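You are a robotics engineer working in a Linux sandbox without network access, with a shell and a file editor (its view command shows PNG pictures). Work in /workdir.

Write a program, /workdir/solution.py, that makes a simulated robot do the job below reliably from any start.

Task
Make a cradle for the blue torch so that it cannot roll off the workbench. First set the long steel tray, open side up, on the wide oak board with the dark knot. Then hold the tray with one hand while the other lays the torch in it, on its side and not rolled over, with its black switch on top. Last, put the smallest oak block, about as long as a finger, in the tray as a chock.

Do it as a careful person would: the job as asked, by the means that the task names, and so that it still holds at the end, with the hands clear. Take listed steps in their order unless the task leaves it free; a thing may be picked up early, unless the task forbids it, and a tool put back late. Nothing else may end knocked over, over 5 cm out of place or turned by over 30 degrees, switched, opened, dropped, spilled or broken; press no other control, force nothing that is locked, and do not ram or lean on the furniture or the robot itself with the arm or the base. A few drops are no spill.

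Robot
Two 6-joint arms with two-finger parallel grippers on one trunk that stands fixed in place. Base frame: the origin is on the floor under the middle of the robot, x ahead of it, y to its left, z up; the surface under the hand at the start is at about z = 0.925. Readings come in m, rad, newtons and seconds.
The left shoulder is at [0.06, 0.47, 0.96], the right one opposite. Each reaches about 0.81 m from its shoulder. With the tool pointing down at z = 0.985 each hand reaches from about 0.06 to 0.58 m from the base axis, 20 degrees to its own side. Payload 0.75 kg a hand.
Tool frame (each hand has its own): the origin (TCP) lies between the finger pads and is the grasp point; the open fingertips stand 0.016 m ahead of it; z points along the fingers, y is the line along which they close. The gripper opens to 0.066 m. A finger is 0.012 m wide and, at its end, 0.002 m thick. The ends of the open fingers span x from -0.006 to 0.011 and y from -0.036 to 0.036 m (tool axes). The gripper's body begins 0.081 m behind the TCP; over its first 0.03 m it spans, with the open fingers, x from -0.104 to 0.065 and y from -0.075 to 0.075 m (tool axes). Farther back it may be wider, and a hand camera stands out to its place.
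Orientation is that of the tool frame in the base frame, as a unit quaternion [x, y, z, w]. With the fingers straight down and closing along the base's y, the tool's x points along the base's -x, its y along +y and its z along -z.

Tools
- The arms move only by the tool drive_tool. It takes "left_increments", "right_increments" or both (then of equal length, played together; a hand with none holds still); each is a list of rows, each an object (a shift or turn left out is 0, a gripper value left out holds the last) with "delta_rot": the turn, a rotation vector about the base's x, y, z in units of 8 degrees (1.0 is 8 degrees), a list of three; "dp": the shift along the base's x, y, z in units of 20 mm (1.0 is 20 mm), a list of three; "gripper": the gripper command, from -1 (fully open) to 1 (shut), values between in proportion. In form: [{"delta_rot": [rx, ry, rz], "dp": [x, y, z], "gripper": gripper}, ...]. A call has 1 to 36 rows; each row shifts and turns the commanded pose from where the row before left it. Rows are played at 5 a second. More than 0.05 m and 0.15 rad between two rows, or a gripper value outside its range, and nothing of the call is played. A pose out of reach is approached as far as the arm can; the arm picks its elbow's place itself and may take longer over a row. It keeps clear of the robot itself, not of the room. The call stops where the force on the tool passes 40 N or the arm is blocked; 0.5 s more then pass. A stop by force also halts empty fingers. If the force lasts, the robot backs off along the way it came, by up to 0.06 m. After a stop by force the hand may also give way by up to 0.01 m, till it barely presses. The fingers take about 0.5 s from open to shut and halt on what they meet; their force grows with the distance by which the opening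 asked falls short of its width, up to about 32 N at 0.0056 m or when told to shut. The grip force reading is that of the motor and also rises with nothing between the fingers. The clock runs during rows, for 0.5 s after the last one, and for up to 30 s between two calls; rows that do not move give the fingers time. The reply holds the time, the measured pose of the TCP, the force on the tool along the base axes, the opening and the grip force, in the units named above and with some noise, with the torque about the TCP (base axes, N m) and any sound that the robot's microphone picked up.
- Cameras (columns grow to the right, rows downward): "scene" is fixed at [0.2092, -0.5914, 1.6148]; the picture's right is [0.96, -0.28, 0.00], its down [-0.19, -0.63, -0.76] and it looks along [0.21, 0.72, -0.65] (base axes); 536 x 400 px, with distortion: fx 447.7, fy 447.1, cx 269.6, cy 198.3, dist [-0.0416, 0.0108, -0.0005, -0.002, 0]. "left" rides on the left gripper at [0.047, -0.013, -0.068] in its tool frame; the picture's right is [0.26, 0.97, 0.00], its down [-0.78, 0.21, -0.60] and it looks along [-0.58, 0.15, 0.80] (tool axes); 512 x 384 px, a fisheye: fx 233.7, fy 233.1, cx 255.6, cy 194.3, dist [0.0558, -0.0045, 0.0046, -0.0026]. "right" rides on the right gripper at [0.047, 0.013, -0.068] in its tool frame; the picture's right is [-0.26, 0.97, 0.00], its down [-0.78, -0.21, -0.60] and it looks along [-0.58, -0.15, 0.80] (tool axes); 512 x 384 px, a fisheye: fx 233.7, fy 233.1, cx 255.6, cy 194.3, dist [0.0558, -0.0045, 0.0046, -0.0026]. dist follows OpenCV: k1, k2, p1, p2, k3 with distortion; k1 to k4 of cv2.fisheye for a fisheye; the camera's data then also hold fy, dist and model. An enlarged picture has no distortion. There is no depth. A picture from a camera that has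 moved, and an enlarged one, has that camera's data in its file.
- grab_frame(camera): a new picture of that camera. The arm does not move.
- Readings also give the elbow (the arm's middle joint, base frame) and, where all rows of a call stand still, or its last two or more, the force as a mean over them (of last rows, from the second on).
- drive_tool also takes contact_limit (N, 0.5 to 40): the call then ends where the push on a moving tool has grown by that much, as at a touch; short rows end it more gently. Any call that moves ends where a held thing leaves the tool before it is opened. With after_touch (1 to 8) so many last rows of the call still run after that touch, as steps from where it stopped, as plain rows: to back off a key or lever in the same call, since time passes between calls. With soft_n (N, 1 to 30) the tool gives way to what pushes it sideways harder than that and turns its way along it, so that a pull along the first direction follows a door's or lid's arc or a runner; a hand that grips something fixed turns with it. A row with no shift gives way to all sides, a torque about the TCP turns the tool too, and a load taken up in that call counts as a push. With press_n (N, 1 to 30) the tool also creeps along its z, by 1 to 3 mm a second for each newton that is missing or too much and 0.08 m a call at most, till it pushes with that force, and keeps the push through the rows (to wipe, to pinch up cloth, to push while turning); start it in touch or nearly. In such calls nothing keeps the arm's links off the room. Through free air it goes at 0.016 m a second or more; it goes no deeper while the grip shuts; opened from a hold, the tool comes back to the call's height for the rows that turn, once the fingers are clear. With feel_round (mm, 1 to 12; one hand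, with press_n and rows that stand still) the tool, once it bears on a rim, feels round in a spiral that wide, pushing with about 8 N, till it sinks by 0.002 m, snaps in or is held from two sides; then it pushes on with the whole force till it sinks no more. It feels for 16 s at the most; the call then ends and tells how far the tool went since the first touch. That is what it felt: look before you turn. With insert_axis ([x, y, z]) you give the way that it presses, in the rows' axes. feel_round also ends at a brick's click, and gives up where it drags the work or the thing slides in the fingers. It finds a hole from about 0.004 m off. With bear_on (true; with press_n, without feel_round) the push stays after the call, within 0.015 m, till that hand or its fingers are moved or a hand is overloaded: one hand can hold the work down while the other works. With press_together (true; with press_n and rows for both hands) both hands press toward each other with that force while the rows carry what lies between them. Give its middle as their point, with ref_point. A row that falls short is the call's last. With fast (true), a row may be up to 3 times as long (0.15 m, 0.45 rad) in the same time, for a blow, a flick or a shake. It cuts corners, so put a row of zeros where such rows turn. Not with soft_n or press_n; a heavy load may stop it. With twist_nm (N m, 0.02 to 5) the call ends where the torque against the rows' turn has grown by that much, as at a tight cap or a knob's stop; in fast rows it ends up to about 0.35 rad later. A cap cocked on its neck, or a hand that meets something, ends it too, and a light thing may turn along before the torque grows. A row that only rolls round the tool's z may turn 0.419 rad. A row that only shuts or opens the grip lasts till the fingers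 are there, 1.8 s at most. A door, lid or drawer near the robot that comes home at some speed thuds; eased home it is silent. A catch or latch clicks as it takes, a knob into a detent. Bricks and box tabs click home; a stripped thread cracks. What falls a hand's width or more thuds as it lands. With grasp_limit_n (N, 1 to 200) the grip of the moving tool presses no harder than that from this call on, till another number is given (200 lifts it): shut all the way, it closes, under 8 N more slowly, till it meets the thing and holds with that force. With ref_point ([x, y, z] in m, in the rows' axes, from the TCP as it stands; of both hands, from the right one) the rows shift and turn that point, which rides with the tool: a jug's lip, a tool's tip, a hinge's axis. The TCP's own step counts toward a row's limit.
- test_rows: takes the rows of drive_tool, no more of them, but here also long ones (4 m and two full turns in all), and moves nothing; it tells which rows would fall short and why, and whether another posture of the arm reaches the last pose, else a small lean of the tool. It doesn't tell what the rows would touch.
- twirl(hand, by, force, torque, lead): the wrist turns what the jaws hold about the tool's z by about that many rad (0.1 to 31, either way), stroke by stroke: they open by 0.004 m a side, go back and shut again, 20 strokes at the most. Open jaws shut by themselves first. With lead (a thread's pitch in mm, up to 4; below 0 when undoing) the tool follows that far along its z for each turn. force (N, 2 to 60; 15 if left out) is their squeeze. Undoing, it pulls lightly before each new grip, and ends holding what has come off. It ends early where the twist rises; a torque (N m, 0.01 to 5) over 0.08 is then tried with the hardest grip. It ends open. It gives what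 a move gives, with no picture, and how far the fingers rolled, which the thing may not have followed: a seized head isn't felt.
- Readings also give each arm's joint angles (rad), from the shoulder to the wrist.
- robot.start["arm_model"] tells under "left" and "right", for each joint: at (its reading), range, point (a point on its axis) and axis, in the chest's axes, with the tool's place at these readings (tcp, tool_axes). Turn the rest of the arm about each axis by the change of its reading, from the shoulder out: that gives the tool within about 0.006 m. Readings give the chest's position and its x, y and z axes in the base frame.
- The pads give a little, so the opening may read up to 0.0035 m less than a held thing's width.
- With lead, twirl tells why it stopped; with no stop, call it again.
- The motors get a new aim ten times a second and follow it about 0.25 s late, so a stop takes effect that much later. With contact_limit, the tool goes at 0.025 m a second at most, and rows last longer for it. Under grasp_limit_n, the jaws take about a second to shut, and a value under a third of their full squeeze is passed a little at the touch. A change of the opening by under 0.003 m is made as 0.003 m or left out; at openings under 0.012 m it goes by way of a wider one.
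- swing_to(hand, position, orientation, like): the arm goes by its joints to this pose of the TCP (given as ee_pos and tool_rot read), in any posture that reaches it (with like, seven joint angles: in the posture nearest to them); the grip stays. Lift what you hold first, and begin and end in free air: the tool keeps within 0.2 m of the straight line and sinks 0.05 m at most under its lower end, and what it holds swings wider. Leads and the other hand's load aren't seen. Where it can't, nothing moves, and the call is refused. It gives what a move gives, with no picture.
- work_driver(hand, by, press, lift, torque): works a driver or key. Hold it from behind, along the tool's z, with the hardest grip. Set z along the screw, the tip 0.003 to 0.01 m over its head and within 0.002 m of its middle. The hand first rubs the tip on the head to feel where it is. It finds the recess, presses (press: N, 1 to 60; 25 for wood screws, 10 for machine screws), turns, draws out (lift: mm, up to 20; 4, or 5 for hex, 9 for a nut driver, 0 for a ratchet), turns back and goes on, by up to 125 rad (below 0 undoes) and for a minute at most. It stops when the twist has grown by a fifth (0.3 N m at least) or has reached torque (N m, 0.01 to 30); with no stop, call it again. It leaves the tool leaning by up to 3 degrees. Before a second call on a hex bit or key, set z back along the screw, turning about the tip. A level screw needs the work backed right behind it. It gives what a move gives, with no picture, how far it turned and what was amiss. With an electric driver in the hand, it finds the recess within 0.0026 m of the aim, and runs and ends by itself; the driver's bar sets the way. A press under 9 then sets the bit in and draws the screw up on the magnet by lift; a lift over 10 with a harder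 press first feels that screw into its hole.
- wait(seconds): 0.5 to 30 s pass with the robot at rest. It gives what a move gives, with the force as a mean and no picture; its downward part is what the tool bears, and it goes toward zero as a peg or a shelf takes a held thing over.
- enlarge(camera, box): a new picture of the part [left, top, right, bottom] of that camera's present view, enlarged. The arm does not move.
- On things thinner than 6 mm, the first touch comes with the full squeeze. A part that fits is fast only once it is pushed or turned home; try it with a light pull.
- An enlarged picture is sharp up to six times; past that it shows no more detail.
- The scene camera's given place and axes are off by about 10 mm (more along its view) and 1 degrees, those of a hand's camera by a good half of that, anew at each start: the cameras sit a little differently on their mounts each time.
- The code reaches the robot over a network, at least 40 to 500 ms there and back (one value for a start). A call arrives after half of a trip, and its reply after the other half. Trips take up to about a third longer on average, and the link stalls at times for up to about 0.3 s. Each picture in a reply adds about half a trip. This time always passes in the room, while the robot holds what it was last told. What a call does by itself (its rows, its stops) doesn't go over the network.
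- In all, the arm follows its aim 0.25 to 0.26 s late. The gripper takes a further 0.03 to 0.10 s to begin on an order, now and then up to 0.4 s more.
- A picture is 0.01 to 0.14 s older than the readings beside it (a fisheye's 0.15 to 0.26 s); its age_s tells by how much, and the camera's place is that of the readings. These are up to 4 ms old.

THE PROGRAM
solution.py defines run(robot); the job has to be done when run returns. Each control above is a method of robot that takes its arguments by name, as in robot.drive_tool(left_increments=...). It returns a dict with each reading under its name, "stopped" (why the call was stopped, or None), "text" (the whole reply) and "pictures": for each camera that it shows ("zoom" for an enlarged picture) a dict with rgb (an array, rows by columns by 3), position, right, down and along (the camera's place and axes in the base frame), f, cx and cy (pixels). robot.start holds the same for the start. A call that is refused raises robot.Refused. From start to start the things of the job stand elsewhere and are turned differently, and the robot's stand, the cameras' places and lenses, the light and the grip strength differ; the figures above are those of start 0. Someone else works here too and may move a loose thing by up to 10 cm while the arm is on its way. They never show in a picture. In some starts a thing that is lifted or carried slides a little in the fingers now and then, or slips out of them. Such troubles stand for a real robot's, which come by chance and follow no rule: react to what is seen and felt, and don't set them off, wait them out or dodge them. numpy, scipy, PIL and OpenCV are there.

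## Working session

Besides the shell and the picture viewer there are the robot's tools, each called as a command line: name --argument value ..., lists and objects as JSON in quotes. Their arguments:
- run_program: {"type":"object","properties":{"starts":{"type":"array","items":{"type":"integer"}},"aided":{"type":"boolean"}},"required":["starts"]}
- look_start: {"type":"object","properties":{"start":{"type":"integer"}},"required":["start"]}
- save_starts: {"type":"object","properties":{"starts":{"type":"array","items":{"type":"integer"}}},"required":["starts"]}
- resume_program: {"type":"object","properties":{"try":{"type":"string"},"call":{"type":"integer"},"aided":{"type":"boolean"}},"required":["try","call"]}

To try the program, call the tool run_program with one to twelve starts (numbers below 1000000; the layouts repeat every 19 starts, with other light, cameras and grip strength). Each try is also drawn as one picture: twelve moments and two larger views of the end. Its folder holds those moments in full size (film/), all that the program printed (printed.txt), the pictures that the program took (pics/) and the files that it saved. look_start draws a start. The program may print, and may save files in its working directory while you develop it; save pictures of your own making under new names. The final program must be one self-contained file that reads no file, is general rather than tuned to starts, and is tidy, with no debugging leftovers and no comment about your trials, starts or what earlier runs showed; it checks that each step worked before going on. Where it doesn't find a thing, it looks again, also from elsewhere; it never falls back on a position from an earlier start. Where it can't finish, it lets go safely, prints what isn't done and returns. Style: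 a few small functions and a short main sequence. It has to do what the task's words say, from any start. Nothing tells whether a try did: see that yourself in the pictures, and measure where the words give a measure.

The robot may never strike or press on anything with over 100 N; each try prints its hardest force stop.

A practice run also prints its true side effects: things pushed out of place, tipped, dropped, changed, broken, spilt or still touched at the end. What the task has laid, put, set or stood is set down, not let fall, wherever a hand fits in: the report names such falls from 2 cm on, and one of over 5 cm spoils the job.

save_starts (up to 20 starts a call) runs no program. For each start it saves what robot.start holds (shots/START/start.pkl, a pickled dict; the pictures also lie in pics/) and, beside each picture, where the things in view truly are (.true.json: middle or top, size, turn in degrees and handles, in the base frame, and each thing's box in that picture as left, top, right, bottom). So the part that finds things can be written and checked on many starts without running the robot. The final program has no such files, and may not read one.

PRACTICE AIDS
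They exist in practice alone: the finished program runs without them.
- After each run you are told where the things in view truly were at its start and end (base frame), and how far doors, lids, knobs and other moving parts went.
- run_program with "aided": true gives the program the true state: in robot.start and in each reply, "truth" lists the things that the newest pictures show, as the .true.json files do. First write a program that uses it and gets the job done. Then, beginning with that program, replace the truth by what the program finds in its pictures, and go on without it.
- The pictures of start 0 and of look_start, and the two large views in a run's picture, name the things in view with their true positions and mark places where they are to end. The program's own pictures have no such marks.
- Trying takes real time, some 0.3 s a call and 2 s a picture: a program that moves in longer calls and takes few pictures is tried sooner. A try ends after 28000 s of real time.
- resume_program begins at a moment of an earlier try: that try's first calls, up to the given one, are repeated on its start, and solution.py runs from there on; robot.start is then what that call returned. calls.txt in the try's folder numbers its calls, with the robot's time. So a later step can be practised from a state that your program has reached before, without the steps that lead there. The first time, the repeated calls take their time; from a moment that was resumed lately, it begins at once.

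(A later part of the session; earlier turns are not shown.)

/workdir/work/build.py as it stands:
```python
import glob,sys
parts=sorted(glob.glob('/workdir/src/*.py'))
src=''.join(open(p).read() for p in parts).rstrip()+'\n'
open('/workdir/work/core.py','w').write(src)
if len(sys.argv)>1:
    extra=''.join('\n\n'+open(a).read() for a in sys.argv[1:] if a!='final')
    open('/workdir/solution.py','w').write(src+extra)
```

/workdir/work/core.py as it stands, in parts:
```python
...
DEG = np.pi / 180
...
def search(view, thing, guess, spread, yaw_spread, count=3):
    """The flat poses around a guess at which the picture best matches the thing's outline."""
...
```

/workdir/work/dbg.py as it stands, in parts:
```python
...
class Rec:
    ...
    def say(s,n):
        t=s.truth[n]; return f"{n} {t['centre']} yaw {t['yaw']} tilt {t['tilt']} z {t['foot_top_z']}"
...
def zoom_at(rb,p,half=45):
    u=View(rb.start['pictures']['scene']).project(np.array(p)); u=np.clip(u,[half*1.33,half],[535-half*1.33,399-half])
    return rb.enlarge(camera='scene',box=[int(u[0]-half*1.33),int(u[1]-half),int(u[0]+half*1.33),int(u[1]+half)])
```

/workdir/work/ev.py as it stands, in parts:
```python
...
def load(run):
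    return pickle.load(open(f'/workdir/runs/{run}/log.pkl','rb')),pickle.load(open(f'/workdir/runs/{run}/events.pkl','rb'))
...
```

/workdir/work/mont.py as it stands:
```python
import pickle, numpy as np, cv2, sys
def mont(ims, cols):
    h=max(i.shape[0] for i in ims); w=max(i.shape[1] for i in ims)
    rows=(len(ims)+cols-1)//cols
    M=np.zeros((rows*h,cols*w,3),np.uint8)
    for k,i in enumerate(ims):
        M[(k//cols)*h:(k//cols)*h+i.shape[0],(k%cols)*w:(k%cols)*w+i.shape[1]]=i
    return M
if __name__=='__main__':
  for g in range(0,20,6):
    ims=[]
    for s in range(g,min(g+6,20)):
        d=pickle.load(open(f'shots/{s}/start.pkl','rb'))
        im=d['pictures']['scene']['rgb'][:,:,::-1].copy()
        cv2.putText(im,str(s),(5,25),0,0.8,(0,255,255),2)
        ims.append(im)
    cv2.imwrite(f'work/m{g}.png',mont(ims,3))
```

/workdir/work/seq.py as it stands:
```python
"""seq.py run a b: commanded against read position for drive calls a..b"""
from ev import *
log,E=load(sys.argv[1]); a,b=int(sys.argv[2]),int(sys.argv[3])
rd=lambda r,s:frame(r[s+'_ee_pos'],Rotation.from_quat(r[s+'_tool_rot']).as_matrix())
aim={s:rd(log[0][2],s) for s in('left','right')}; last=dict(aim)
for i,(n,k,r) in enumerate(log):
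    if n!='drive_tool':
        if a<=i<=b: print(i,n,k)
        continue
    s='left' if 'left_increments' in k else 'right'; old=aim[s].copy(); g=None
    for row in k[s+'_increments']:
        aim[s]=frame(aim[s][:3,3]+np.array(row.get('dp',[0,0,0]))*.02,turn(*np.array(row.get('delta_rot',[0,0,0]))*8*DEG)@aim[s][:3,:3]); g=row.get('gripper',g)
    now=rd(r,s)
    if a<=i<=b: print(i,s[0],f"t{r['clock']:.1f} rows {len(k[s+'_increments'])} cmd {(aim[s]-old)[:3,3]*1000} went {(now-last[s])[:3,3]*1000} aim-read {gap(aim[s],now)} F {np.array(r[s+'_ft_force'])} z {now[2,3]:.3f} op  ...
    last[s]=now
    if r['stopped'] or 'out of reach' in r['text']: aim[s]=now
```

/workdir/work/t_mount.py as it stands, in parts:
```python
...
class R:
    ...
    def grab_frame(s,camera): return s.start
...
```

```bash
cd /workdir; cut -c1-150 runs/019_start69/trace.txt | grep -v "still\|find board\|HOLD\|TROUBLE" | sed -n 1,100p
```

```text
[4] l bearings [-2.5 -1.3 -1.9] rise 5 mount [ 0.9 -3.3  0.2]
[6] l find tray (0.524,0.144,z0.925 y1 r0 p-0) m0.81 s0.84 st0.8 T(0.521,0.148,z0.925 y0 t0)
[10] r bearings [4.  1.6 0.1] rise 7 mount [-1.4  5.9 -4.1]
[11] l find tray (0.525,0.144,z0.925 y1 r0 p-0) m0.82 s0.85 st0.1 T(0.521,0.148,z0.925 y0 t0)
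[12] plan tray x0 hd-0 p25 r-20 (0.503,-0.041,z0.963 y10 r0 p-0) off [-22.4  37.8]
[15] l find tray (0.523,0.140,z0.925 y1 r0 p-0) m0.55 s0.92 st0.1 T(0.521,0.148,z0.925 y0 t0)
[17] l find tray (0.522,0.139,z0.925 y1 r0 p-0) m0.47 s0.93 st0.3 T(0.521,0.148,z0.925 y0 t0)
[20] l down [-0.3 -0.3  0.7]mm [-0.  -0.1 -0. ]deg push 6 open 0.0279
[21] l clasp tray 0.0024 rel [-0.3 60.7 24.2] x-0 hd-1 p25 r-20
[25] r aslant tray (0.490,-0.016,z0.989 y9 r1 p-1) guess (0.489,-0.015,z0.987 y10 r2 p0) m0.69 s0.85 st0.4 T(0.504,-0.029,z0.983 y9 t2)
[35] l down [ 0.8 -0.7  4.6]mm [0.6 0.3 0.5]deg push -3 open 0.0024
[38] r find tray (0.492,-0.019,z0.963 y10 r0 p-0) m0.85 s0.95 st0.6 T(0.505,-0.032,z0.963 y10 t0)
[40] r find torch (0.337,-0.205,z0.925 y26 r0 p-0) m1.00 s1.00 st0.6 T(0.346,-0.213,z0.925 y25 t0)
[40] roll -3
[40] plan torch c0.9 x-8 x-5 hd0 p35 r12 hold x50 hd-0 p30 r-20
[43] r find torch (0.339,-0.204,z0.925 y26 r0 p-0) m0.67 s1.00 st0.2 T(0.346,-0.213,z0.925 y25 t0)
[45] r find torch NO T(0.374,-0.264,z0.925 y24 t0)
Trying again: the torch is not where it was.
[57] r find tray (0.492,-0.019,z0.963 y10 r0 p-0) m0.83 s0.95 st0.5 T(0.505,-0.032,z0.963 y10 t0)
[59] r find torch (0.368,-0.256,z0.925 y26 r0 p-0) m1.00 s1.00 st1.0 T(0.374,-0.264,z0.925 y24 t0)
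[59] roll -3
[59] plan torch c1.6 x-12 x-16 hd0 p25 r12 hold x50 hd-0 p30 r-20
[62] r find torch (0.369,-0.254,z0.925 y26 r0 p-0) m0.79 s1.00 st0.3 T(0.374,-0.264,z0.925 y24 t0)
[64] r find torch (0.369,-0.254,z0.925 y26 r0 p-0) m0.82 s0.99 st0.6 T(0.374,-0.264,z0.925 y24 t0)
[68] r down [-1.7 -0.9 -0.4]mm [-0.3  0.4  0.3]deg push -6 open 0.0479
[69] r clasp torch 0.0282 rel [-18.3  -1.3  26.6] x-18 hd-0 p24 r9
[72] l find tray (0.511,-0.041,z0.963 y10 r0 p-0) m0.44 s0.96 st0.2 T(0.505,-0.032,z0.963 y10 t0)
[74] l find tray (0.510,-0.041,z0.963 y10 r0 p-0) m0.42 s0.87 st0.2 T(0.505,-0.032,z0.963 y10 t0)
[77] l down [ 1.   1.4 -6.5]mm [0.4 0.1 0.4]deg push 9 open 0.0279
Trying again: the left hand missed the tray.
[83] r down [-0.  -0.1  0. ]mm [ 0.3 -0.1 -0.2]deg push 6 open 0.0282
[97] r find tray (0.492,-0.017,z0.963 y11 r0 p-0) m0.85 s0.95 st0.3 T(0.504,-0.030,z0.963 y10 t0)
[99] r find torch (0.369,-0.256,z0.925 y26 r0 p-0) m1.00 s1.00 st0.9 T(0.374,-0.265,z0.925 y25 t0)
[99] roll -4
[99] plan torch c1.1 x-8 x-5 hd0 p35 r12 hold x50 hd-0 p30 r-20
[102] r find torch (0.370,-0.255,z0.925 y26 r0 p-0) m0.66 s1.00 st0.3 T(0.374,-0.265,z0.925 y25 t0)
[105] r find torch (0.371,-0.254,z0.925 y26 r0 p-0) m0.76 s0.99 st0.6 T(0.374,-0.265,z0.925 y25 t0)
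[108] r down [ 0.2  0.6 -0.1]mm [-0.2  0.1  0. ]deg push 8 open 0.0479
[109] r clasp torch 0.0286 rel [-4.4 -0.2 26.7] x-4 hd-0 p35 r8
[112] l find tray (0.510,-0.039,z0.963 y11 r0 p-0) m0.43 s0.97 st0.4 T(0.504,-0.030,z0.963 y10 t0)
[114] l find tray (0.509,-0.039,z0.963 y10 r0 p-0) m0.39 s0.83 st0.3 T(0.504,-0.030,z0.963 y10 t0)
[117] l down [-0.7  0.5 -4.5]mm [0.3 0.3 0.3]deg push 6 open 0.0275
Trying again: the left hand missed the tray.
[123] r down [-0.1 -0.3  0.1]mm [ 0.  -0.1 -0. ]deg push 6 open 0.0286
[137] r find tray (0.494,-0.015,z0.963 y11 r0 p-0) m0.83 s0.93 st0.3 T(0.506,-0.028,z0.963 y10 t0)
[139] r find torch (0.369,-0.256,z0.925 y26 r0 p-0) m1.00 s1.00 st0.9 T(0.374,-0.265,z0.925 y25 t0)
[139] roll -2
[139] plan torch c1.0 x-8 x-5 hd0 p35 r12 hold x50 hd-0 p30 r-20
[142] r find torch (0.370,-0.255,z0.925 y26 r0 p-0) m0.67 s1.00 st0.2 T(0.374,-0.265,z0.925 y25 t0)
[145] r find torch (0.372,-0.254,z0.925 y26 r0 p-0) m0.78 s1.00 st0.6 T(0.374,-0.265,z0.925 y25 t0)
[149] r down [0.2 0.5 0.3]mm [ 0.2 -0.  -0. ]deg push 8 open 0.0479
[150] r clasp torch 0.0282 rel [-4.8 -0.8 26.8] x-5 hd-0 p35 r10
[153] l find tray (0.511,-0.036,z0.963 y9 r0 p-0) m0.39 s0.89 st0.2 T(0.506,-0.028,z0.963 y10 t0)
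[155] l find tray (0.511,-0.037,z0.963 y10 r0 p-0) m0.41 s0.87 st0.2 T(0.506,-0.028,z0.963 y10 t0)
[159] l down [-0.  -0.4 -6.6]mm [ 0.1 -0.2 -0.3]deg push 0 open 0.0279
Trying again: the left hand missed the tray.
[165] r down [0.  1.1 0.6]mm [ 0.2 -0.1  0.3]deg push 6 open 0.0282
[179] r find tray (0.494,-0.014,z0.963 y11 r0 p-0) m0.81 s0.93 st0.4 T(0.505,-0.028,z0.963 y10 t0)
[181] r find torch (0.370,-0.255,z0.925 y26 r0 p-0) m1.00 s1.00 st1.0 T(0.374,-0.265,z0.925 y25 t0)
[181] roll -3
[181] plan torch c1.0 x-8 x-5 hd0 p35 r12 hold x50 hd-0 p30 r-20
[184] r find torch (0.371,-0.255,z0.925 y26 r0 p-0) m0.66 s1.00 st0.3 T(0.374,-0.265,z0.925 y25 t0)
[186] r find torch (0.372,-0.254,z0.925 y26 r0 p-0) m0.74 s1.00 st0.4 T(0.374,-0.265,z0.925 y25 t0)
[189] r down [-0.   0.3 -0.3]mm [-0.1 -0.1  0. ]deg push 8 open 0.0479
[190] r clasp torch 0.0282 rel [-4.9 -0.8 26.1] x-5 hd-0 p35 r8
[193] l find tray (0.510,-0.036,z0.963 y11 r0 p-0) m0.38 s0.87 st0.4 T(0.505,-0.028,z0.963 y10 t0)
[195] l find tray (0.510,-0.037,z0.963 y11 r0 p-0) m0.39 s0.85 st0.2 T(0.505,-0.028,z0.963 y10 t0)
[198] l down [ 0.1 -0.6  0.4]mm [0.1 0.1 0.2]deg push 7 open 0.0279
[199] l clasp tray 0.0031 rel [50.9 60.7 21.5] x51 hd-0 p30 r-20
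[203] r aslant torch (0.476,-0.044,z1.009 y14 r-1 p1) guess (0.486,-0.039,z1.008 y14 r-0 p0) m0.36 s0.70 st0.2 T(0.494,-0.054,z1.007 y13 t2)
[212] r down [ 0.4 -1.6  2.5]mm [ 0.2 -0.7  0.3]deg push -5 open 0.0279
[223] r find tray (0.495,-0.013,z0.963 y11 r0 p-0) m0.70 s0.94 st0.6 T(0.506,-0.027,z0.963 y10 t0)
[223] r find torch (0.499,-0.036,z0.967 y14 r0 p-0) m0.92 s0.98 st0.4 T(0.508,-0.049,z0.967 y13 t0)
[223] roll -2
[225] r find block (0.510,-0.287,z0.925 y47 r0 p-0) m0.73 s0.73 st0.4 T(0.513,-0.299,z0.925 y46 t0)
[225] plan block c0.6 x-10 hd-0 p35 r0
[228] r find block (0.507,-0.285,z0.925 y47 r0 p-0) m0.74 s1.00 st0.2 T(0.513,-0.299,z0.925 y46 t0)
[230] r find block (0.507,-0.285,z0.925 y47 r0 p-0) m1.00 s1.00 st0.5 T(0.513,-0.299,z0.925 y46 t0)
[234] r down [-0.   0.3  1. ]mm [ 0.2 -0.1  0.1]deg push 7 open 0.0479
[235] r clasp block 0.0289 rel [-9.6 -0.  24.8] x-10 hd0 p35 r0
[239] r aslant block (0.455,0.002,z1.012 y12 r-0 p0) guess (0.454,0.001,z1.013 y12 r-0 p0) m0.52 s0.92 st0.0 T(0.465,-0.012,z1.012 y11 t1)
[245] r down [-0.1 -0.6  5.6]mm [-0.3 -0.2 -0.1]deg push -7 open 0.0289
[249] r find tray (0.495,-0.013,z0.963 y11 r0 p-0) m0.67 s0.97 st0.1 T(0.506,-0.027,z0.963 y10 t0)
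[249] r find torch (0.499,-0.036,z0.967 y15 r0 p-0) m0.86 s1.00 st0.4 T(0.508,-0.049,z0.967 y13 t0)
[249] roll None
[252] r find torch (0.498,-0.037,z0.967 y15 r0 p-0) m0.87 s0.99 st0.8 T(0.508,-0.049,z0.967 y13 t0)
[252] roll None
[254] r find torch (0.498,-0.038,z0.967 y15 r0 p-0) m0.73 s0.97 st0.9 T(0.508,-0.049,z0.967 y13 t0)
[254] roll -6
[254] r find block (0.454,-0.001,z0.967 y11 r0 p-0) m0.99 s0.99 st0.9 T(0.467,-0.012,z0.967 y10 t0)
```

```bash
cd /workdir/work; python3 seq.py 019_start67 21 25 | cut -c1-250; python3 seq.py 019_start67 252 256| cut -c1-250;  python3 seq.py 019_start67 314 320| cut -c1-250; python3 - <<'E'
import pickle
log=pickle.load(open('/workdir/runs/019_start67/log.pkl','rb'))
for i in (23,24,46,47,253,254,276,290):
    r=log[i][2]; print(i,r['left_finger_force'],r['left_opening'],r['right_finger_force'],r['right_opening'])
print(log[24][2]['text'])
E
cat > slips.py <<'E'
"""every lift: grip force and outcome"""
import pickle,glob,os,re
for d in sorted(glob.glob('/workdir/runs/01[3-9]_*')+glob.glob('/workdir/runs/0[2-9]*')):
    c=f'/workdir/work/cal/{os.path.basename(d)}.slim'
    if not os.path.exists(c):
        log=pickle.load(open(d+'/log.pkl','rb')); pickle.dump([(n,k,{a:b for a,b in r.items() if a!='pictures'}) for n,k,r in log],open(c,'wb'))
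    log=pickle.load(open(c,'rb')); out=[]; held={}
    for i,(n,k,r) in enumerate(log):
        if n!='drive_tool': continue
        s='left' if 'left_increments' in k else 'right'; g=k[s+'_increments'][0].get('gripper')
        if g==1 and k.get('grasp_limit_n')==200:
            o=r[s+'_opening']; held[s]=len(out); out.append(f"{'T' if s=='left' else 'r'}{r[s+'_finger_force']:.0f}"); held[s+'n']=0
        elif g is not None: held.pop(s,None)
        elif s in held:
            held[s+'n']+=1
            if r['stopped'] and 'left the tool' in r['stopped']: out[held.pop(s)]+=f"!{held[s+'n']}.{re.search(r'row (.+?) ',r['stopped'])[1]}/{len(k[s+'_increments'])}"
    print(os.path.basename(d),' '.join(out))
E
python3 slips.py
```

```text
21 l t55.4 rows 4 cmd [ -0.8  -1.3 -12.6] went [ -0.8  -1.5 -12.5] aim-read [ 1.2 -0.3 -3. ]mm [-0.7 -0.  -0.5]deg F [2.6 1.  7.2] z 0.956 op 0.0281   
22 l t57.0 rows 3 cmd [-0.2  0.  -7.3] went [ 0.8 -0.3 -7.3] aim-read [ 0.3  0.1 -3. ]mm [-0.5  0.  -0.4]deg F [ 2.  -0.5  6.4] z 0.949 op 0.0281   
23 l t58.7 rows 3 cmd [0. 0. 0.] went [-0.1 -0.2 -0.3] aim-read [ 0.4  0.3 -2.7]mm [-0.8  0.2 -0.5]deg F [1.1 1.3 6.2] z 0.949 op 0.0026 g1.00  
24 l t61.3 rows 7 cmd [ 0.2  1.2 78.4] went [-0.7  1.5 53.5] aim-read [ 1.2 -0.  22.2]mm [-1.1 -2.4  0.2]deg F [-3.4  1.2 -3. ] z 1.002 op 0.0000  stopped in row 6 (left hand): the held thing left the tool; the commanded pose is now the measured one 
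25 r t62.8 rows 3 cmd [0. 0. 0.] went [ 1.2  1.2 -3. ] aim-read [0.4 1.9 1.3]mm [-0.2 -1.1 -0.6]deg F [-0.3 -2.4 -2.1] z 1.090 op 0.0659 g-1.00  
252 l t570.1 rows 3 cmd [-0.1  0.5 -6.9] went [-0.1  0.  -6.5] aim-read [-0.2 -0.1 -8.2]mm [-0.   1.   0.1]deg F [ 2.3 -1.1  7.7] z 0.949 op 0.0281   
253 l t571.7 rows 3 cmd [0. 0. 0.] went [ 0.1  0.  -0.8] aim-read [-0.3 -0.1 -7.4]mm [-0.   1.   0.2]deg F [ 2.  -0.7  7.8] z 0.949 op 0.0026 g1.00  
254 l t574.1 rows 7 cmd [ 0.8  1.5 83.2] went [ 1.1  1.8 54.8] aim-read [-0.6 -0.5 20.9]mm [-1.1 -2.2  0. ]deg F [  0.1  -0.3 -12.3] z 1.003 op 0.0026   
255 l t578.4 rows 17 cmd [ -56.9 -225.7    6.1] went [ -58.8 -223.8   23. ] aim-read [ 1.2 -2.4  4. ]mm [-1.8 -0.4  0.3]deg F [-15.5  21.4 -12.1] z 1.026 op 0.0026   
256 grab_frame {'camera': 'right'}
314 r t696.9 rows 6 cmd [ -2.1   1.6 -44.7] went [ -2.3   1.1 -44.9] aim-read [-1.6  2.  -5.5]mm [-0.4  0.7  0.5]deg F [ 2.  -0.6  6.8] z 0.960 op 0.0481   
315 r t698.6 rows 4 cmd [ -0.3   0.3 -10.5] went [ -0.9   0.6 -11.2] aim-read [-1.   1.7 -4.8]mm [-0.1  0.6  0.1]deg F [ 1.6 -0.3  6.7] z 0.949 op 0.0481   
316 r t700.1 rows 3 cmd [ 0.5 -0.3 -6.2] went [ 0.7 -0.4 -1.8] aim-read [-1.2  1.7 -9.2]mm [-0.4  0.3  0.4]deg F [ 6.1  0.6 17.5] z 0.947 op 0.0466   
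317 r t701.6 rows 3 cmd [ 0.   0.  19.2] went [-1.4  0.   6.3] aim-read [0.2 1.7 3.7]mm [ 0.1 -0.8  0.2]deg F [-4.7 -2.1 -6.8] z 0.954 op 0.0481   
318 r t703.3 rows 3 cmd [0. 0. 0.] went [ 0.4 -0.2  0.4] aim-read [-0.2  1.9  3.3]mm [ 0.5 -0.5  0.2]deg F [-4.8 -3.6 -0.6] z 0.954 op 0.0281 g1.00  
319 r t705.5 rows 5 cmd [ 1.  -1.7 54.5] went [ 1.8  1.4 49.9] aim-read [-1.  -1.2  7.8]mm [ 0.3 -1.3 -0.1]deg F [-0.2  0.4  0.5] z 1.004 op 0.0000  stopped in row 5 (right hand): the held thing left the tool; the commanded pose is now the measured o
320 r t707.2 rows 3 cmd [0. 0. 0.] went [ 0.  -0.1  0. ] aim-read [0.  0.1 0. ]mm [ 0.  -0.   0.1]deg F [-0.3  0.6  1.2] z 1.004 op 0.0159 g0.52  
23 20.0 0.0026 0.0 0.0659
24 15.7 0.0 0.2 0.0659
46 20.5 0.003 0.0 0.0659
47 15.6 0.0 0.0 0.0659
253 19.2 0.0026 0.1 0.0659
254 19.8 0.0026 0.1 0.0659
276 0.1 0.0278 19.8 0.0285
290 5.8 0.003 14.9 0.0
clock: 61.3
left_ee_pos: [0.5145, 0.3082, 1.0023]
left_tool_rot: [-0.036, 0.981, -0.137, 0.129]
left_ft_force: [-3.4, 1.2, -3.0]
left_wrist_torque: [-0.21, -0.43, 0.11]
left_opening: 0.0
left_finger_force: 15.7
left_joint angles: [0.267, 0.213, 0.0, 1.534, 0.208, 1.07, 0.271]
left_elbow: [0.1771, 0.438, 1.2409]
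right_ee_pos: [0.4243, -0.047, 1.0903]
right_tool_rot: [-0.417, 0.872, 0.087, 0.241]
right_ft_force: [-1.0, -1.7, -1.2]
right_wrist_torque: [0.09, 0.1, 0.06]
right_opening: 0.0659
right_finger_force: 0.2
right_joint angles: [0.874, 0.367, 0.0, 1.054, -0.044, 1.206, -0.014]
right_elbow: [0.164, -0.3449, 1.2191]
left joints allow a turn about the tool's z of: [3.316, -2.793]
chest position: [0.0001, -0.0, 0.96]
chest axes: [[1.0, 0.0, 0.0], [0.0, 1.0, 0.0], [0.0, 0.0, 1.0]]
stopped in row 6 (left hand): the held thing left the tool; the commanded pose is now the measured one
013_start16 T33 r33 r33
013_start9 T31 r31
014_start0 T32 r32 r32
014_start12 T21 r21 r21
014_start18 T27 r27 r27 r27
014_start9 T31 r31 r31
015_start1 T33 r32 r33 r33
015_start11 T33 r33 r33 r33
015_start17 T33!1.7/7 T33!1.7/7 T33 r33 r33
015_start2 T27 r27 r27
015_start4 T26 r26 r26
015_start6 T21 r21 r21 r22 r21
016_start10 T32 r32 r32
016_start13 T33 r33 r33
016_start14 T22!2.3/18 T23 r23 r23 r23
016_start15 T33 r33 r33 r33
016_start25 T33 r34 r33 r32
016_start29 T25 r25 r25
016_start3 T32 r33 r33
016_start31 T33 r33 r33 r33!2.6/16 r33 r33 r33!1.6/6 r33 r33
016_start36 T25 r25!1.7/8 r24!1.7/8 r25!1.6/9 r25 r25 r25 r25 r25
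016_start5 T22!1.7/7 T22 r22 r22!1.9/9 r15 r22
016_start7 T26 r26 r26
016_start8 T26!1.7/7 T26 r26 r26!1.8/8 r26 r26
017_start60 T33 T23 T33 r33 r25 r33 r33 r33 r26
017_start61 T33 T23 T33 r33 r26 r33 r34 r33!1.6/6 r32!1.6/6 r33 r33 r26 r33
017_start62 T22 T17 T22 r22 r17 r22 r22 r22 r16
018_start60 T33 T23 T33 r33 r25 r32 r33 r33 r26 r33
018_start62 T22 T18 T22 r22 r14 r22 r22 r22 r16 r22
018_start63 T26 T20 T26!1.7/7 T26 r26 r26 r19 r26 r25 r26 r20 r26
018_start64 T33 T23 T33!2.4/4 T33!1.7/7 T34 r33!1.7/9 r33 r26 r33!1.6/6
018_start65 T33 T22 T33 r32 r26 r33 r33 r34 r26 r33 r33
018_start66 
019_start66 T33 r33 r33
019_start67 T20!1.6/7 T20!1.6/7 T20!1.7/7 T20!1.7/7 T20!1.6/7 T20!1.6/7 T20!1.7/7 T20!1.6/7 T20!1.6/7 T20!1.7/7 T19 r20!1.9/9 r20!1.5/5 r19!1.4/5 r20!6.3/3
019_start68 T33 r33 r33 r33
019_start69 T33 r32 r32 r32 r34 r33
019_start70 T22!1.7/7 T22 r22 r22
019_start71 T23 r23 r23 r23
019_start72 T25 r25 r25 r25
019_start73 T30 r30 r30
019_start74 T33 r33 r33
019_start75 T33 r33 r33 r33
019_start76 T30 r30!1.6/8 r30 r30
019_start77 T33 r33 r32 r33
```

View /workdir/runs/019_start67/film.png

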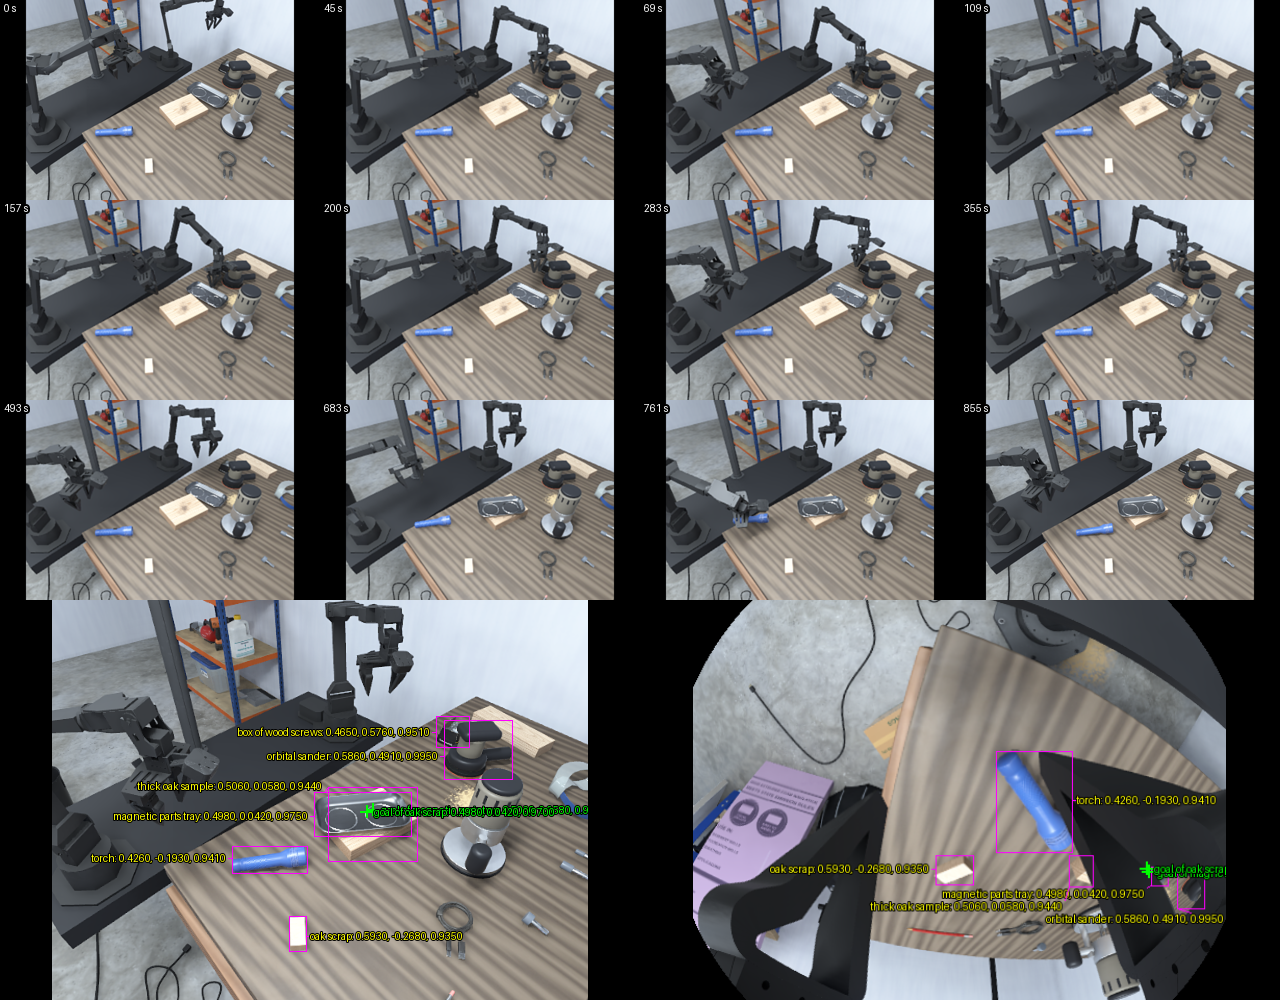

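```bash
cd /workdir; head -30 runs/019_start67/calls.txt | cut -c1-120; cat > work/e_lift.py <<'E'
def run(robot):
    rb=Rec(robot)
    for k in range(8):
        r=rb.drive_tool(left_increments=[{'dp':[0,0,.6]},{}])
        z=zoom_at(rb,[.52,.28,.97],40)
        print(k,r['left_ee_pos'],r['left_opening'],r['left_finger_force'],r['left_ft_force'],r['left_wrist_torque'],rb.say('tray'))
E
python3 work/build.py work/dbg.py work/e_lift.py
```

```text
1 8.8 s drive_tool
2 9.2 s grab_frame
3 11.4 s grab_frame
4 14.8 s drive_tool
5 15.1 s grab_frame
6 19.3 s drive_tool
7 19.7 s grab_frame
8 26.3 s drive_tool
9 26.6 s grab_frame
10 29.2 s grab_frame
11 32.8 s drive_tool
12 33.1 s grab_frame
13 35.3 s grab_frame
14 38.7 s grab_frame
15 45.5 s drive_tool
16 47.3 s drive_tool
17 47.6 s grab_frame
18 50.6 s drive_tool
19 51.0 s grab_frame
20 53.7 s drive_tool
21 55.4 s drive_tool
22 57.0 s drive_tool
23 58.7 s drive_tool
24 61.3 s drive_tool
25 62.8 s drive_tool
26 67.1 s drive_tool
27 68.6 s drive_tool
28 70.2 s drive_tool
29 72.7 s drive_tool
30 74.2 s drive_tool
```

resume_program --try "019_start67" --call 23 --aided true

```text
start 67: the program crashed; ended at 60 s after 1 calls; force stops 0; side effects: magnet tray is still touched; picture: runs/020_start67/film.png
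truly, at the start (base frame, m): magnetic parts tray middle [0.521, 0.248, 0.937], turned -90.0 degrees; thick oak sample middle [0.506, 0.058, 0.944], turned -15.0 degrees; torch middle [0.363, -0.261, 0.947], turned 45.0 degrees; magnet tray top [0.521, 0.248, 0.929], turned -90.0 degrees; oak scrap middle [0.593, -0.268, 0.935], turned 138.0 degrees; box of wood screws middle [0.465, 0.576, 0.951], turned -90.0 degrees; orbital sander middle [0.586, 0.491, 0.995], turned 50.0 degrees; long oak offcut middle [0.592, 0.733, 0.944], turned -104.0 degrees
truly, at the end (base frame, m): magnetic parts tray middle [0.521, 0.248, 0.937], turned -90.0 degrees; thick oak sample middle [0.506, 0.058, 0.944], turned -15.0 degrees; torch middle [0.363, -0.261, 0.947], turned 45.0 degrees; magnet tray top [0.521, 0.248, 0.929], turned -90.0 degrees; oak scrap middle [0.593, -0.268, 0.935], turned 138.0 degrees; orbital sander middle [0.586, 0.491, 0.995], turned 50.0 degrees; box of wood screws middle [0.465, 0.576, 0.951], turned -90.0 degrees; wood router middle [0.744, 0.164, 1.039], turned -70.0 degrees; coiled cable middle [0.81, -0.039, 0.932], turned -60.0 degrees; safety goggles middle [0.875, 0.553, 0.962], turned -120.0 degrees; wide router bit middle [0.946, 0.271, 0.934], turned -90.0 degrees; long oak offcut middle [0.592, 0.733, 0.944], turned -104.0 degrees; narrow router bit middle [0.956, 0.34, 0.931], turned -90.0 degrees
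Traceback (most recent call last):
  File "solution.py", line 1145, in run
    z=zoom_at(rb,[.52,.28,.97],40)
  File "solution.py", line 1137, in zoom_at
    u=View(rb.start['pictures']['scene']).project(np.array(p)); u=np.clip(u,[half*1.33,half],[535-half*1.33,399-half])
           ~~~~~~~~~~~~~~~~~~~~^^^^^^^^^
KeyError: 'scene'
```

```bash
cd /workdir; cat > work/e_lift.py <<'E'
def run(robot):
    rb=Rec(robot); rb.start={'pictures':rb.grab_frame(camera='scene')['pictures']}
    for k in range(8):
        r=rb.drive_tool(left_increments=[{'dp':[0,0,.6]},{}])
        z=zoom_at(rb,[.52,.27,.97],36)
        print(k,r['left_ee_pos'][2],r['left_opening'],r['left_finger_force'],r['left_ft_force'],r['left_wrist_torque'],rb.say('tray'))
E
python3 work/build.py work/dbg.py work/e_lift.py
```

```text
(no output)
```

resume_program --try "019_start67" --call 23 --aided true

```text
start 67: the program ran to its end; ended at 75 s after 17 calls; force stops 0; side effects: none; picture: runs/021_start67/film.png
truly, at the start (base frame, m): magnetic parts tray middle [0.521, 0.248, 0.937], turned -90.0 degrees; thick oak sample middle [0.506, 0.058, 0.944], turned -15.0 degrees; torch middle [0.363, -0.261, 0.947], turned 45.0 degrees; magnet tray top [0.521, 0.248, 0.929], turned -90.0 degrees; oak scrap middle [0.593, -0.268, 0.935], turned 138.0 degrees; box of wood screws middle [0.465, 0.576, 0.951], turned -90.0 degrees; orbital sander middle [0.586, 0.491, 0.995], turned 50.0 degrees; long oak offcut middle [0.592, 0.733, 0.944], turned -104.0 degrees
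truly, at the end (base frame, m): magnetic parts tray middle [0.52, 0.248, 0.937], turned -90.0 degrees; thick oak sample middle [0.506, 0.058, 0.944], turned -15.0 degrees; torch middle [0.363, -0.261, 0.947], turned 45.0 degrees; magnet tray top [0.52, 0.248, 0.929], turned -90.0 degrees; oak scrap middle [0.593, -0.268, 0.935], turned 138.0 degrees; orbital sander middle [0.586, 0.491, 0.995], turned 50.0 degrees; wood router middle [0.744, 0.164, 1.039], turned -70.0 degrees; box of wood screws middle [0.465, 0.576, 0.951], turned -90.0 degrees; coiled cable middle [0.81, -0.039, 0.932], turned -60.0 degrees; safety goggles middle [0.875, 0.553, 0.962], turned -120.0 degrees; wide router bit middle [0.946, 0.271, 0.934], turned -90.0 degrees; long oak offcut middle [0.592, 0.733, 0.944], turned -104.0 degrees; narrow router bit middle [0.956, 0.34, 0.931], turned -90.0 degrees
0 0.9496 0.003 20.1 [-6.2, 1.1, -11.1] [0.02, -0.63, 0.2] tray [0.521, 0.248, 0.937] yaw -90.0 tilt 0 z [0.925, 0.949]
1 0.9526 0.003 20.4 [-7.6, 2.0, -16.9] [0.06, -0.65, 0.18] tray [0.521, 0.249, 0.937] yaw -90.0 tilt 0 z [0.925, 0.949]
2 0.9569 0.0026 19.5 [-8.7, 1.2, -20.6] [-0.03, -0.66, 0.1] tray [0.521, 0.249, 0.937] yaw -90.0 tilt 0 z [0.925, 0.949]
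   STOP 8 stopped in row 2 (left hand): the held thing left the tool; the commanded pose is now the measured one
3 0.9736 0.0 16.0 [-9.3, 2.1, -4.2] [-0.1, -0.43, 0.11] tray [0.52, 0.248, 0.937] yaw -90.0 tilt 0 z [0.925, 0.949]
4 0.9786 0.0 15.7 [-5.5, 1.9, -7.4] [-0.17, -0.42, 0.08] tray [0.52, 0.248, 0.937] yaw -90.0 tilt 0 z [0.925, 0.949]
5 0.9881 0.0 15.4 [-4.9, 2.2, -8.4] [-0.19, -0.44, 0.11] tray [0.52, 0.248, 0.937] yaw -90.0 tilt 0 z [0.925, 0.949]
6 0.9973 0.0 15.6 [-2.9, 1.3, -8.9] [-0.2, -0.4, 0.1] tray [0.52, 0.248, 0.937] yaw -90.0 tilt 0 z [0.925, 0.949]
7 1.0061 0.0 15.7 [0.0, 0.1, -10.2] [-0.17, -0.46, 0.12] tray [0.52, 0.248, 0.937] yaw -90.0 tilt 0 z [0.925, 0.949]
```

```bash
cd /workdir; grep -m1 "clasp tray" runs/019_start71/trace.txt runs/019_start70/trace.txt runs/019_start66/trace.txt; cd work; python3 - <<'E'
import cv2,glob
from mont import mont
fs=sorted(glob.glob('/workdir/runs/021_start67/pics/*zoom*.png')); print(len(fs))
cv2.imwrite('s.png',mont([cv2.resize(cv2.imread(f),None,fx=.8,fy=.8) for f in fs[:6]],3))
E
```

```text
runs/019_start71/trace.txt:[23] l clasp tray 0.0025 rel [-0.3 60.1 23.8] x-0 hd-0 p15 r-20
runs/019_start70/trace.txt:[22] l clasp tray 0.0026 rel [-0.1 60.  23.2] x-0 hd0 p15 r-20
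runs/019_start66/trace.txt:[23] l clasp tray 0.0024 rel [-0.5 61.1 24.2] x-0 hd-0 p15 r-20
8
```

View /workdir/work/s.png

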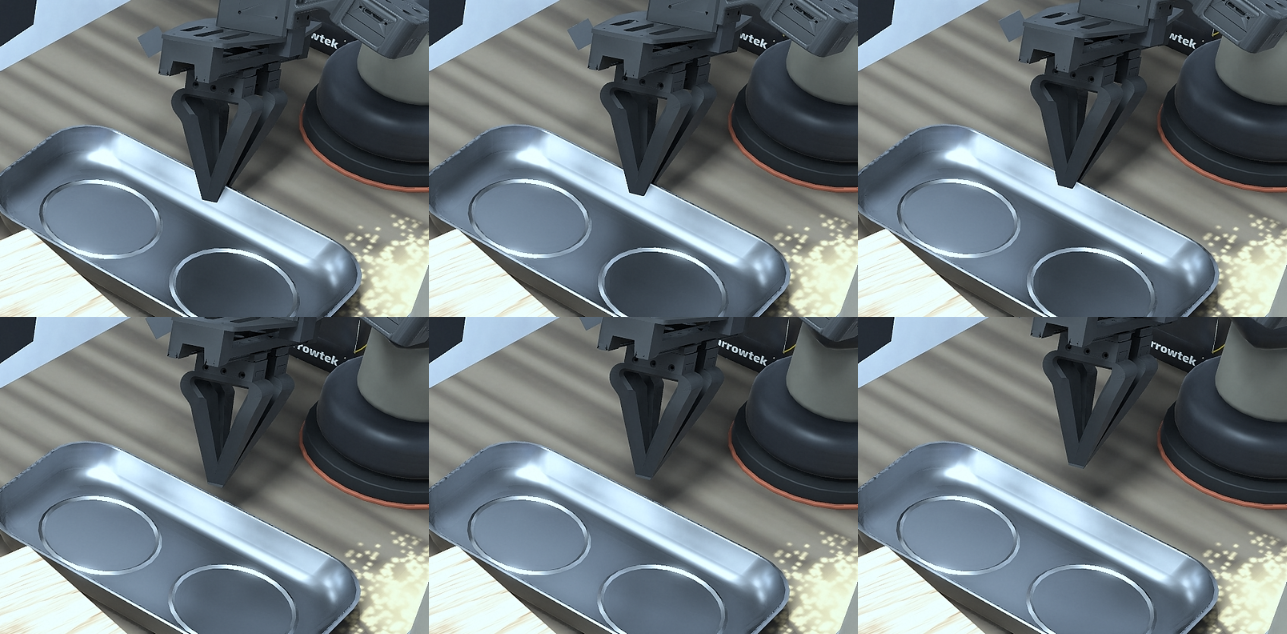

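resume_program --try "019_start71" --call 23 --aided true

```text
start 71: the program ran to its end; ended at 60 s after 17 calls; force stops 0; side effects: magnet tray is still touched; picture: runs/022_start71/film.png
truly, at the start (base frame, m): magnetic parts tray middle [0.521, 0.248, 0.937], turned -90.0 degrees; thick oak sample middle [0.457, 0.048, 0.944], turned -106.0 degrees; torch middle [0.407, -0.169, 0.947], turned 46.0 degrees; magnet tray top [0.521, 0.248, 0.929], turned -90.0 degrees; oak scrap middle [0.636, -0.215, 0.935], turned 107.0 degrees; box of wood screws middle [0.465, 0.576, 0.951], turned -90.0 degrees; long oak offcut middle [0.592, 0.733, 0.944], turned -104.0 degrees; orbital sander middle [0.586, 0.491, 0.995], turned 50.0 degrees
truly, at the end (base frame, m): magnetic parts tray middle [0.525, 0.248, 0.995], turned -89.0 degrees; thick oak sample middle [0.457, 0.048, 0.944], turned -106.0 degrees; torch middle [0.407, -0.169, 0.947], turned 46.0 degrees; magnet tray top [0.525, 0.248, 0.987], turned -89.0 degrees; oak scrap middle [0.636, -0.215, 0.935], turned 107.0 degrees; orbital sander middle [0.586, 0.491, 0.995], turned 50.0 degrees; wood router middle [0.744, 0.164, 1.039], turned -70.0 degrees; box of wood screws middle [0.465, 0.576, 0.951], turned -90.0 degrees; safety goggles middle [0.875, 0.553, 0.962], turned -120.0 degrees; long oak offcut middle [0.592, 0.733, 0.944], turned -104.0 degrees
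0 0.951 0.0025 23.3 [-7.9, -1.3, -12.4] [0.02, -0.61, 0.16] tray [0.521, 0.248, 0.937] yaw -90.0 tilt 0 z [0.925, 0.949]
1 0.9533 0.0025 22.9 [-7.9, -2.1, -17.6] [-0.01, -0.6, 0.17] tray [0.52, 0.249, 0.937] yaw -90.0 tilt 0 z [0.925, 0.949]
2 0.9574 0.0025 23.5 [-12.2, 0.5, -23.7] [-0.06, -0.5, 0.09] tray [0.52, 0.249, 0.937] yaw -90.0 tilt 0 z [0.925, 0.949]
3 0.9696 0.0025 23.2 [0.8, -0.3, -12.6] [0.04, -0.3, 0.12] tray [0.522, 0.248, 0.948] yaw -89.0 tilt 1 z [0.934, 0.961]
4 0.9814 0.0025 23.1 [2.1, -0.9, -12.6] [0.04, -0.28, 0.12] tray [0.523, 0.248, 0.96] yaw -89.0 tilt 1 z [0.946, 0.973]
5 0.9937 0.0025 23.3 [0.4, -0.1, -13.4] [0.04, -0.29, 0.06] tray [0.523, 0.248, 0.972] yaw -89.0 tilt 1 z [0.958, 0.985]
6 1.0052 0.0025 22.7 [1.7, -0.3, -12.7] [0.0, -0.32, 0.09] tray [0.524, 0.248, 0.983] yaw -89.0 tilt 1 z [0.969, 0.997]
7 1.0163 0.0025 22.9 [0.8, -0.9, -13.0] [0.01, -0.29, 0.1] tray [0.525, 0.248, 0.995] yaw -89.0 tilt 1 z [0.981, 1.008]
```

```bash
cd /workdir; cat > work/e_lift.py <<'E'
def run(robot):
    rb=Rec(robot); rb.start={'pictures':rb.grab_frame(camera='scene')['pictures']}
    j0=np.array(robot.start['left_joint angles']); p0=np.array(robot.start['left_ee_pos'])
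    if OPEN: rb.drive_tool(left_increments=[{'gripper':0.2},{},{}])
    for k in range(7):
        r=rb.drive_tool(left_increments=[{'dp':[0,0,.4]},{}])
        z=zoom_at(rb,[.52,.30,.955],18)
        print(k,(r['left_ee_pos']-p0)*1000,(r['left_joint angles']-j0)/DEG,r['left_opening'],r['left_ft_force'],r['left_wrist_torque'],rb.say('tray')[5:])
OPEN=1
E
python3 work/build.py work/dbg.py work/e_lift.py
```

```text
(no output)
```

resume_program --try "019_start71" --call 23 --aided true

```text
start 71: the program ran to its end; ended at 61 s after 16 calls; force stops 0; side effects: none; picture: runs/023_start71/film.png
truly, at the start (base frame, m): magnetic parts tray middle [0.521, 0.248, 0.937], turned -90.0 degrees; thick oak sample middle [0.457, 0.048, 0.944], turned -106.0 degrees; torch middle [0.407, -0.169, 0.947], turned 46.0 degrees; magnet tray top [0.521, 0.248, 0.929], turned -90.0 degrees; oak scrap middle [0.636, -0.215, 0.935], turned 107.0 degrees; box of wood screws middle [0.465, 0.576, 0.951], turned -90.0 degrees; long oak offcut middle [0.592, 0.733, 0.944], turned -104.0 degrees; orbital sander middle [0.586, 0.491, 0.995], turned 50.0 degrees
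truly, at the end (base frame, m): magnetic parts tray middle [0.521, 0.248, 0.937], turned -90.0 degrees; thick oak sample middle [0.457, 0.048, 0.944], turned -106.0 degrees; torch middle [0.407, -0.169, 0.947], turned 46.0 degrees; magnet tray top [0.521, 0.248, 0.929], turned -90.0 degrees; oak scrap middle [0.636, -0.215, 0.935], turned 107.0 degrees; orbital sander middle [0.586, 0.491, 0.995], turned 50.0 degrees; box of wood screws middle [0.465, 0.576, 0.951], turned -90.0 degrees; wood router middle [0.744, 0.164, 1.039], turned -70.0 degrees; safety goggles middle [0.875, 0.553, 0.962], turned -120.0 degrees; wide router bit middle [0.946, 0.271, 0.934], turned -90.0 degrees; long oak offcut middle [0.592, 0.733, 0.944], turned -104.0 degrees; narrow router bit middle [0.956, 0.34, 0.931], turned -90.0 degrees; coiled cable middle [0.81, -0.039, 0.932], turned -60.0 degrees
0 [-3.5  1.3 -0.1] [ 0.   0.   0.  -0.4 -0.8  1.5  0.9] 0.0267 [-13.3, 3.0, -3.9] [-0.15, -0.33, 0.13] [0.521, 0.248, 0.937] yaw -90.0 tilt 0 z [0.925, 0.949]
1 [-2.8  1.4  4.5] [ 0.   0.   0.  -1.4 -1.2  2.9  1.5] 0.0267 [-11.0, 2.4, -5.5] [-0.14, -0.35, 0.07] [0.521, 0.248, 0.937] yaw -90.0 tilt 0 z [0.925, 0.949]
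2 [-2.7  1.2  8.1] [ 0.   0.   0.  -2.2 -1.6  4.1  2.2] 0.0267 [-6.5, 2.4, -6.8] [-0.12, -0.32, 0.12] [0.521, 0.248, 0.937] yaw -90.0 tilt 0 z [0.925, 0.949]
3 [-2.9  1.1 12.4] [ 0.  -0.1  0.  -3.2 -1.9  5.5  2.8] 0.0267 [-2.9, 0.4, -9.0] [-0.12, -0.3, 0.11] [0.521, 0.248, 0.937] yaw -90.0 tilt 0 z [0.925, 0.949]
4 [-3.2  1.  16.8] [ 0.  -0.1  0.  -4.  -2.2  6.8  3.2] 0.0267 [-0.4, 0.4, -9.4] [-0.11, -0.33, 0.09] [0.521, 0.248, 0.937] yaw -90.0 tilt 0 z [0.925, 0.949]
5 [-2.5  0.9 24.9] [ 0.  -0.4  0.  -5.2 -2.5  8.2  3.8] 0.0267 [0.6, 0.0, -10.0] [-0.15, -0.31, 0.07] [0.521, 0.248, 0.937] yaw -90.0 tilt 0 z [0.925, 0.949]
6 [-1.6  0.4 32.1] [ 0.  -0.7  0.  -6.3 -2.8  9.4  4.3] 0.0267 [-0.1, 0.2, -10.0] [-0.13, -0.35, 0.07] [0.521, 0.248, 0.937] yaw -90.0 tilt 0 z [0.925, 0.949]
```

```bash
cd /workdir; sed -i 's/^OPEN=1/OPEN=0/' work/e_lift.py; python3 work/build.py work/dbg.py work/e_lift.py
```

```text
(no output)
```

resume_program --try "019_start71" --call 23 --aided true

```text
start 71: the program ran to its end; ended at 59 s after 15 calls; force stops 0; side effects: none; picture: runs/024_start71/film.png
truly, at the start (base frame, m): magnetic parts tray middle [0.521, 0.248, 0.937], turned -90.0 degrees; thick oak sample middle [0.457, 0.048, 0.944], turned -106.0 degrees; torch middle [0.407, -0.169, 0.947], turned 46.0 degrees; magnet tray top [0.521, 0.248, 0.929], turned -90.0 degrees; oak scrap middle [0.636, -0.215, 0.935], turned 107.0 degrees; box of wood screws middle [0.465, 0.576, 0.951], turned -90.0 degrees; long oak offcut middle [0.592, 0.733, 0.944], turned -104.0 degrees; orbital sander middle [0.586, 0.491, 0.995], turned 50.0 degrees
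truly, at the end (base frame, m): magnetic parts tray middle [0.52, 0.249, 0.937], turned -90.0 degrees; thick oak sample middle [0.457, 0.048, 0.944], turned -106.0 degrees; torch middle [0.407, -0.169, 0.947], turned 46.0 degrees; magnet tray top [0.52, 0.249, 0.929], turned -90.0 degrees; oak scrap middle [0.636, -0.215, 0.935], turned 107.0 degrees; orbital sander middle [0.586, 0.491, 0.995], turned 50.0 degrees; box of wood screws middle [0.465, 0.576, 0.951], turned -90.0 degrees; wood router middle [0.744, 0.164, 1.039], turned -70.0 degrees; safety goggles middle [0.875, 0.553, 0.962], turned -120.0 degrees; wide router bit middle [0.946, 0.271, 0.934], turned -90.0 degrees; long oak offcut middle [0.592, 0.733, 0.944], turned -104.0 degrees; narrow router bit middle [0.956, 0.34, 0.931], turned -90.0 degrees
0 [-0.4  0.   0.3] [ 0.   0.   0.  -0.2 -0.3  0.3  0.2] 0.0025 [-9.4, 0.3, -8.0] [0.06, -0.58, 0.22] [0.521, 0.248, 0.937] yaw -90.0 tilt 0 z [0.925, 0.949]
1 [-1.7  0.4  0.7] [ 0.2  0.3  0.  -1.  -1.2  1.8  1.3] 0.0025 [-7.8, -1.0, -15.6] [-0.01, -0.58, 0.18] [0.52, 0.249, 0.937] yaw -90.0 tilt 0 z [0.925, 0.949]
2 [-3.1  0.7  2.6] [ 0.2  0.3  0.  -1.8 -1.8  3.4  1.9] 0.0025 [-7.6, -0.2, -18.2] [-0.07, -0.59, 0.14] [0.52, 0.249, 0.937] yaw -90.0 tilt 0 z [0.925, 0.949]
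3 [-4.3  1.9  5.1] [ 0.2  0.3  0.  -2.5 -2.5  4.8  2.6] 0.0025 [-7.8, 1.0, -20.6] [-0.11, -0.52, 0.1] [0.52, 0.249, 0.937] yaw -90.0 tilt 0 z [0.925, 0.949]
4 [-5.4  2.9  8.3] [ 0.1  0.4  0.  -3.3 -2.9  6.5  3. ] 0.0028 [-8.2, 2.0, -22.3] [-0.13, -0.54, 0.04] [0.52, 0.249, 0.937] yaw -90.0 tilt 0 z [0.925, 0.949]
5 [-5.9  3.8 11.3] [ 0.1  0.4  0.  -4.2 -3.3  7.9  3.4] 0.0025 [-5.5, 1.0, -24.3] [-0.12, -0.47, 0.0] [0.52, 0.249, 0.937] yaw -90.0 tilt 0 z [0.925, 0.949]
   STOP 14 stopped in row 2 (left hand): the held thing left the tool; the commanded pose is now the measured one
6 [-2.1  2.  32.6] [ 0.1 -0.9  0.  -6.  -3.2  9.1  4.6] 0.0 [3.8, -0.9, 1.1] [0.09, 0.23, -0.1] [0.52, 0.249, 0.937] yaw -90.0 tilt 0 z [0.925, 0.949]
```

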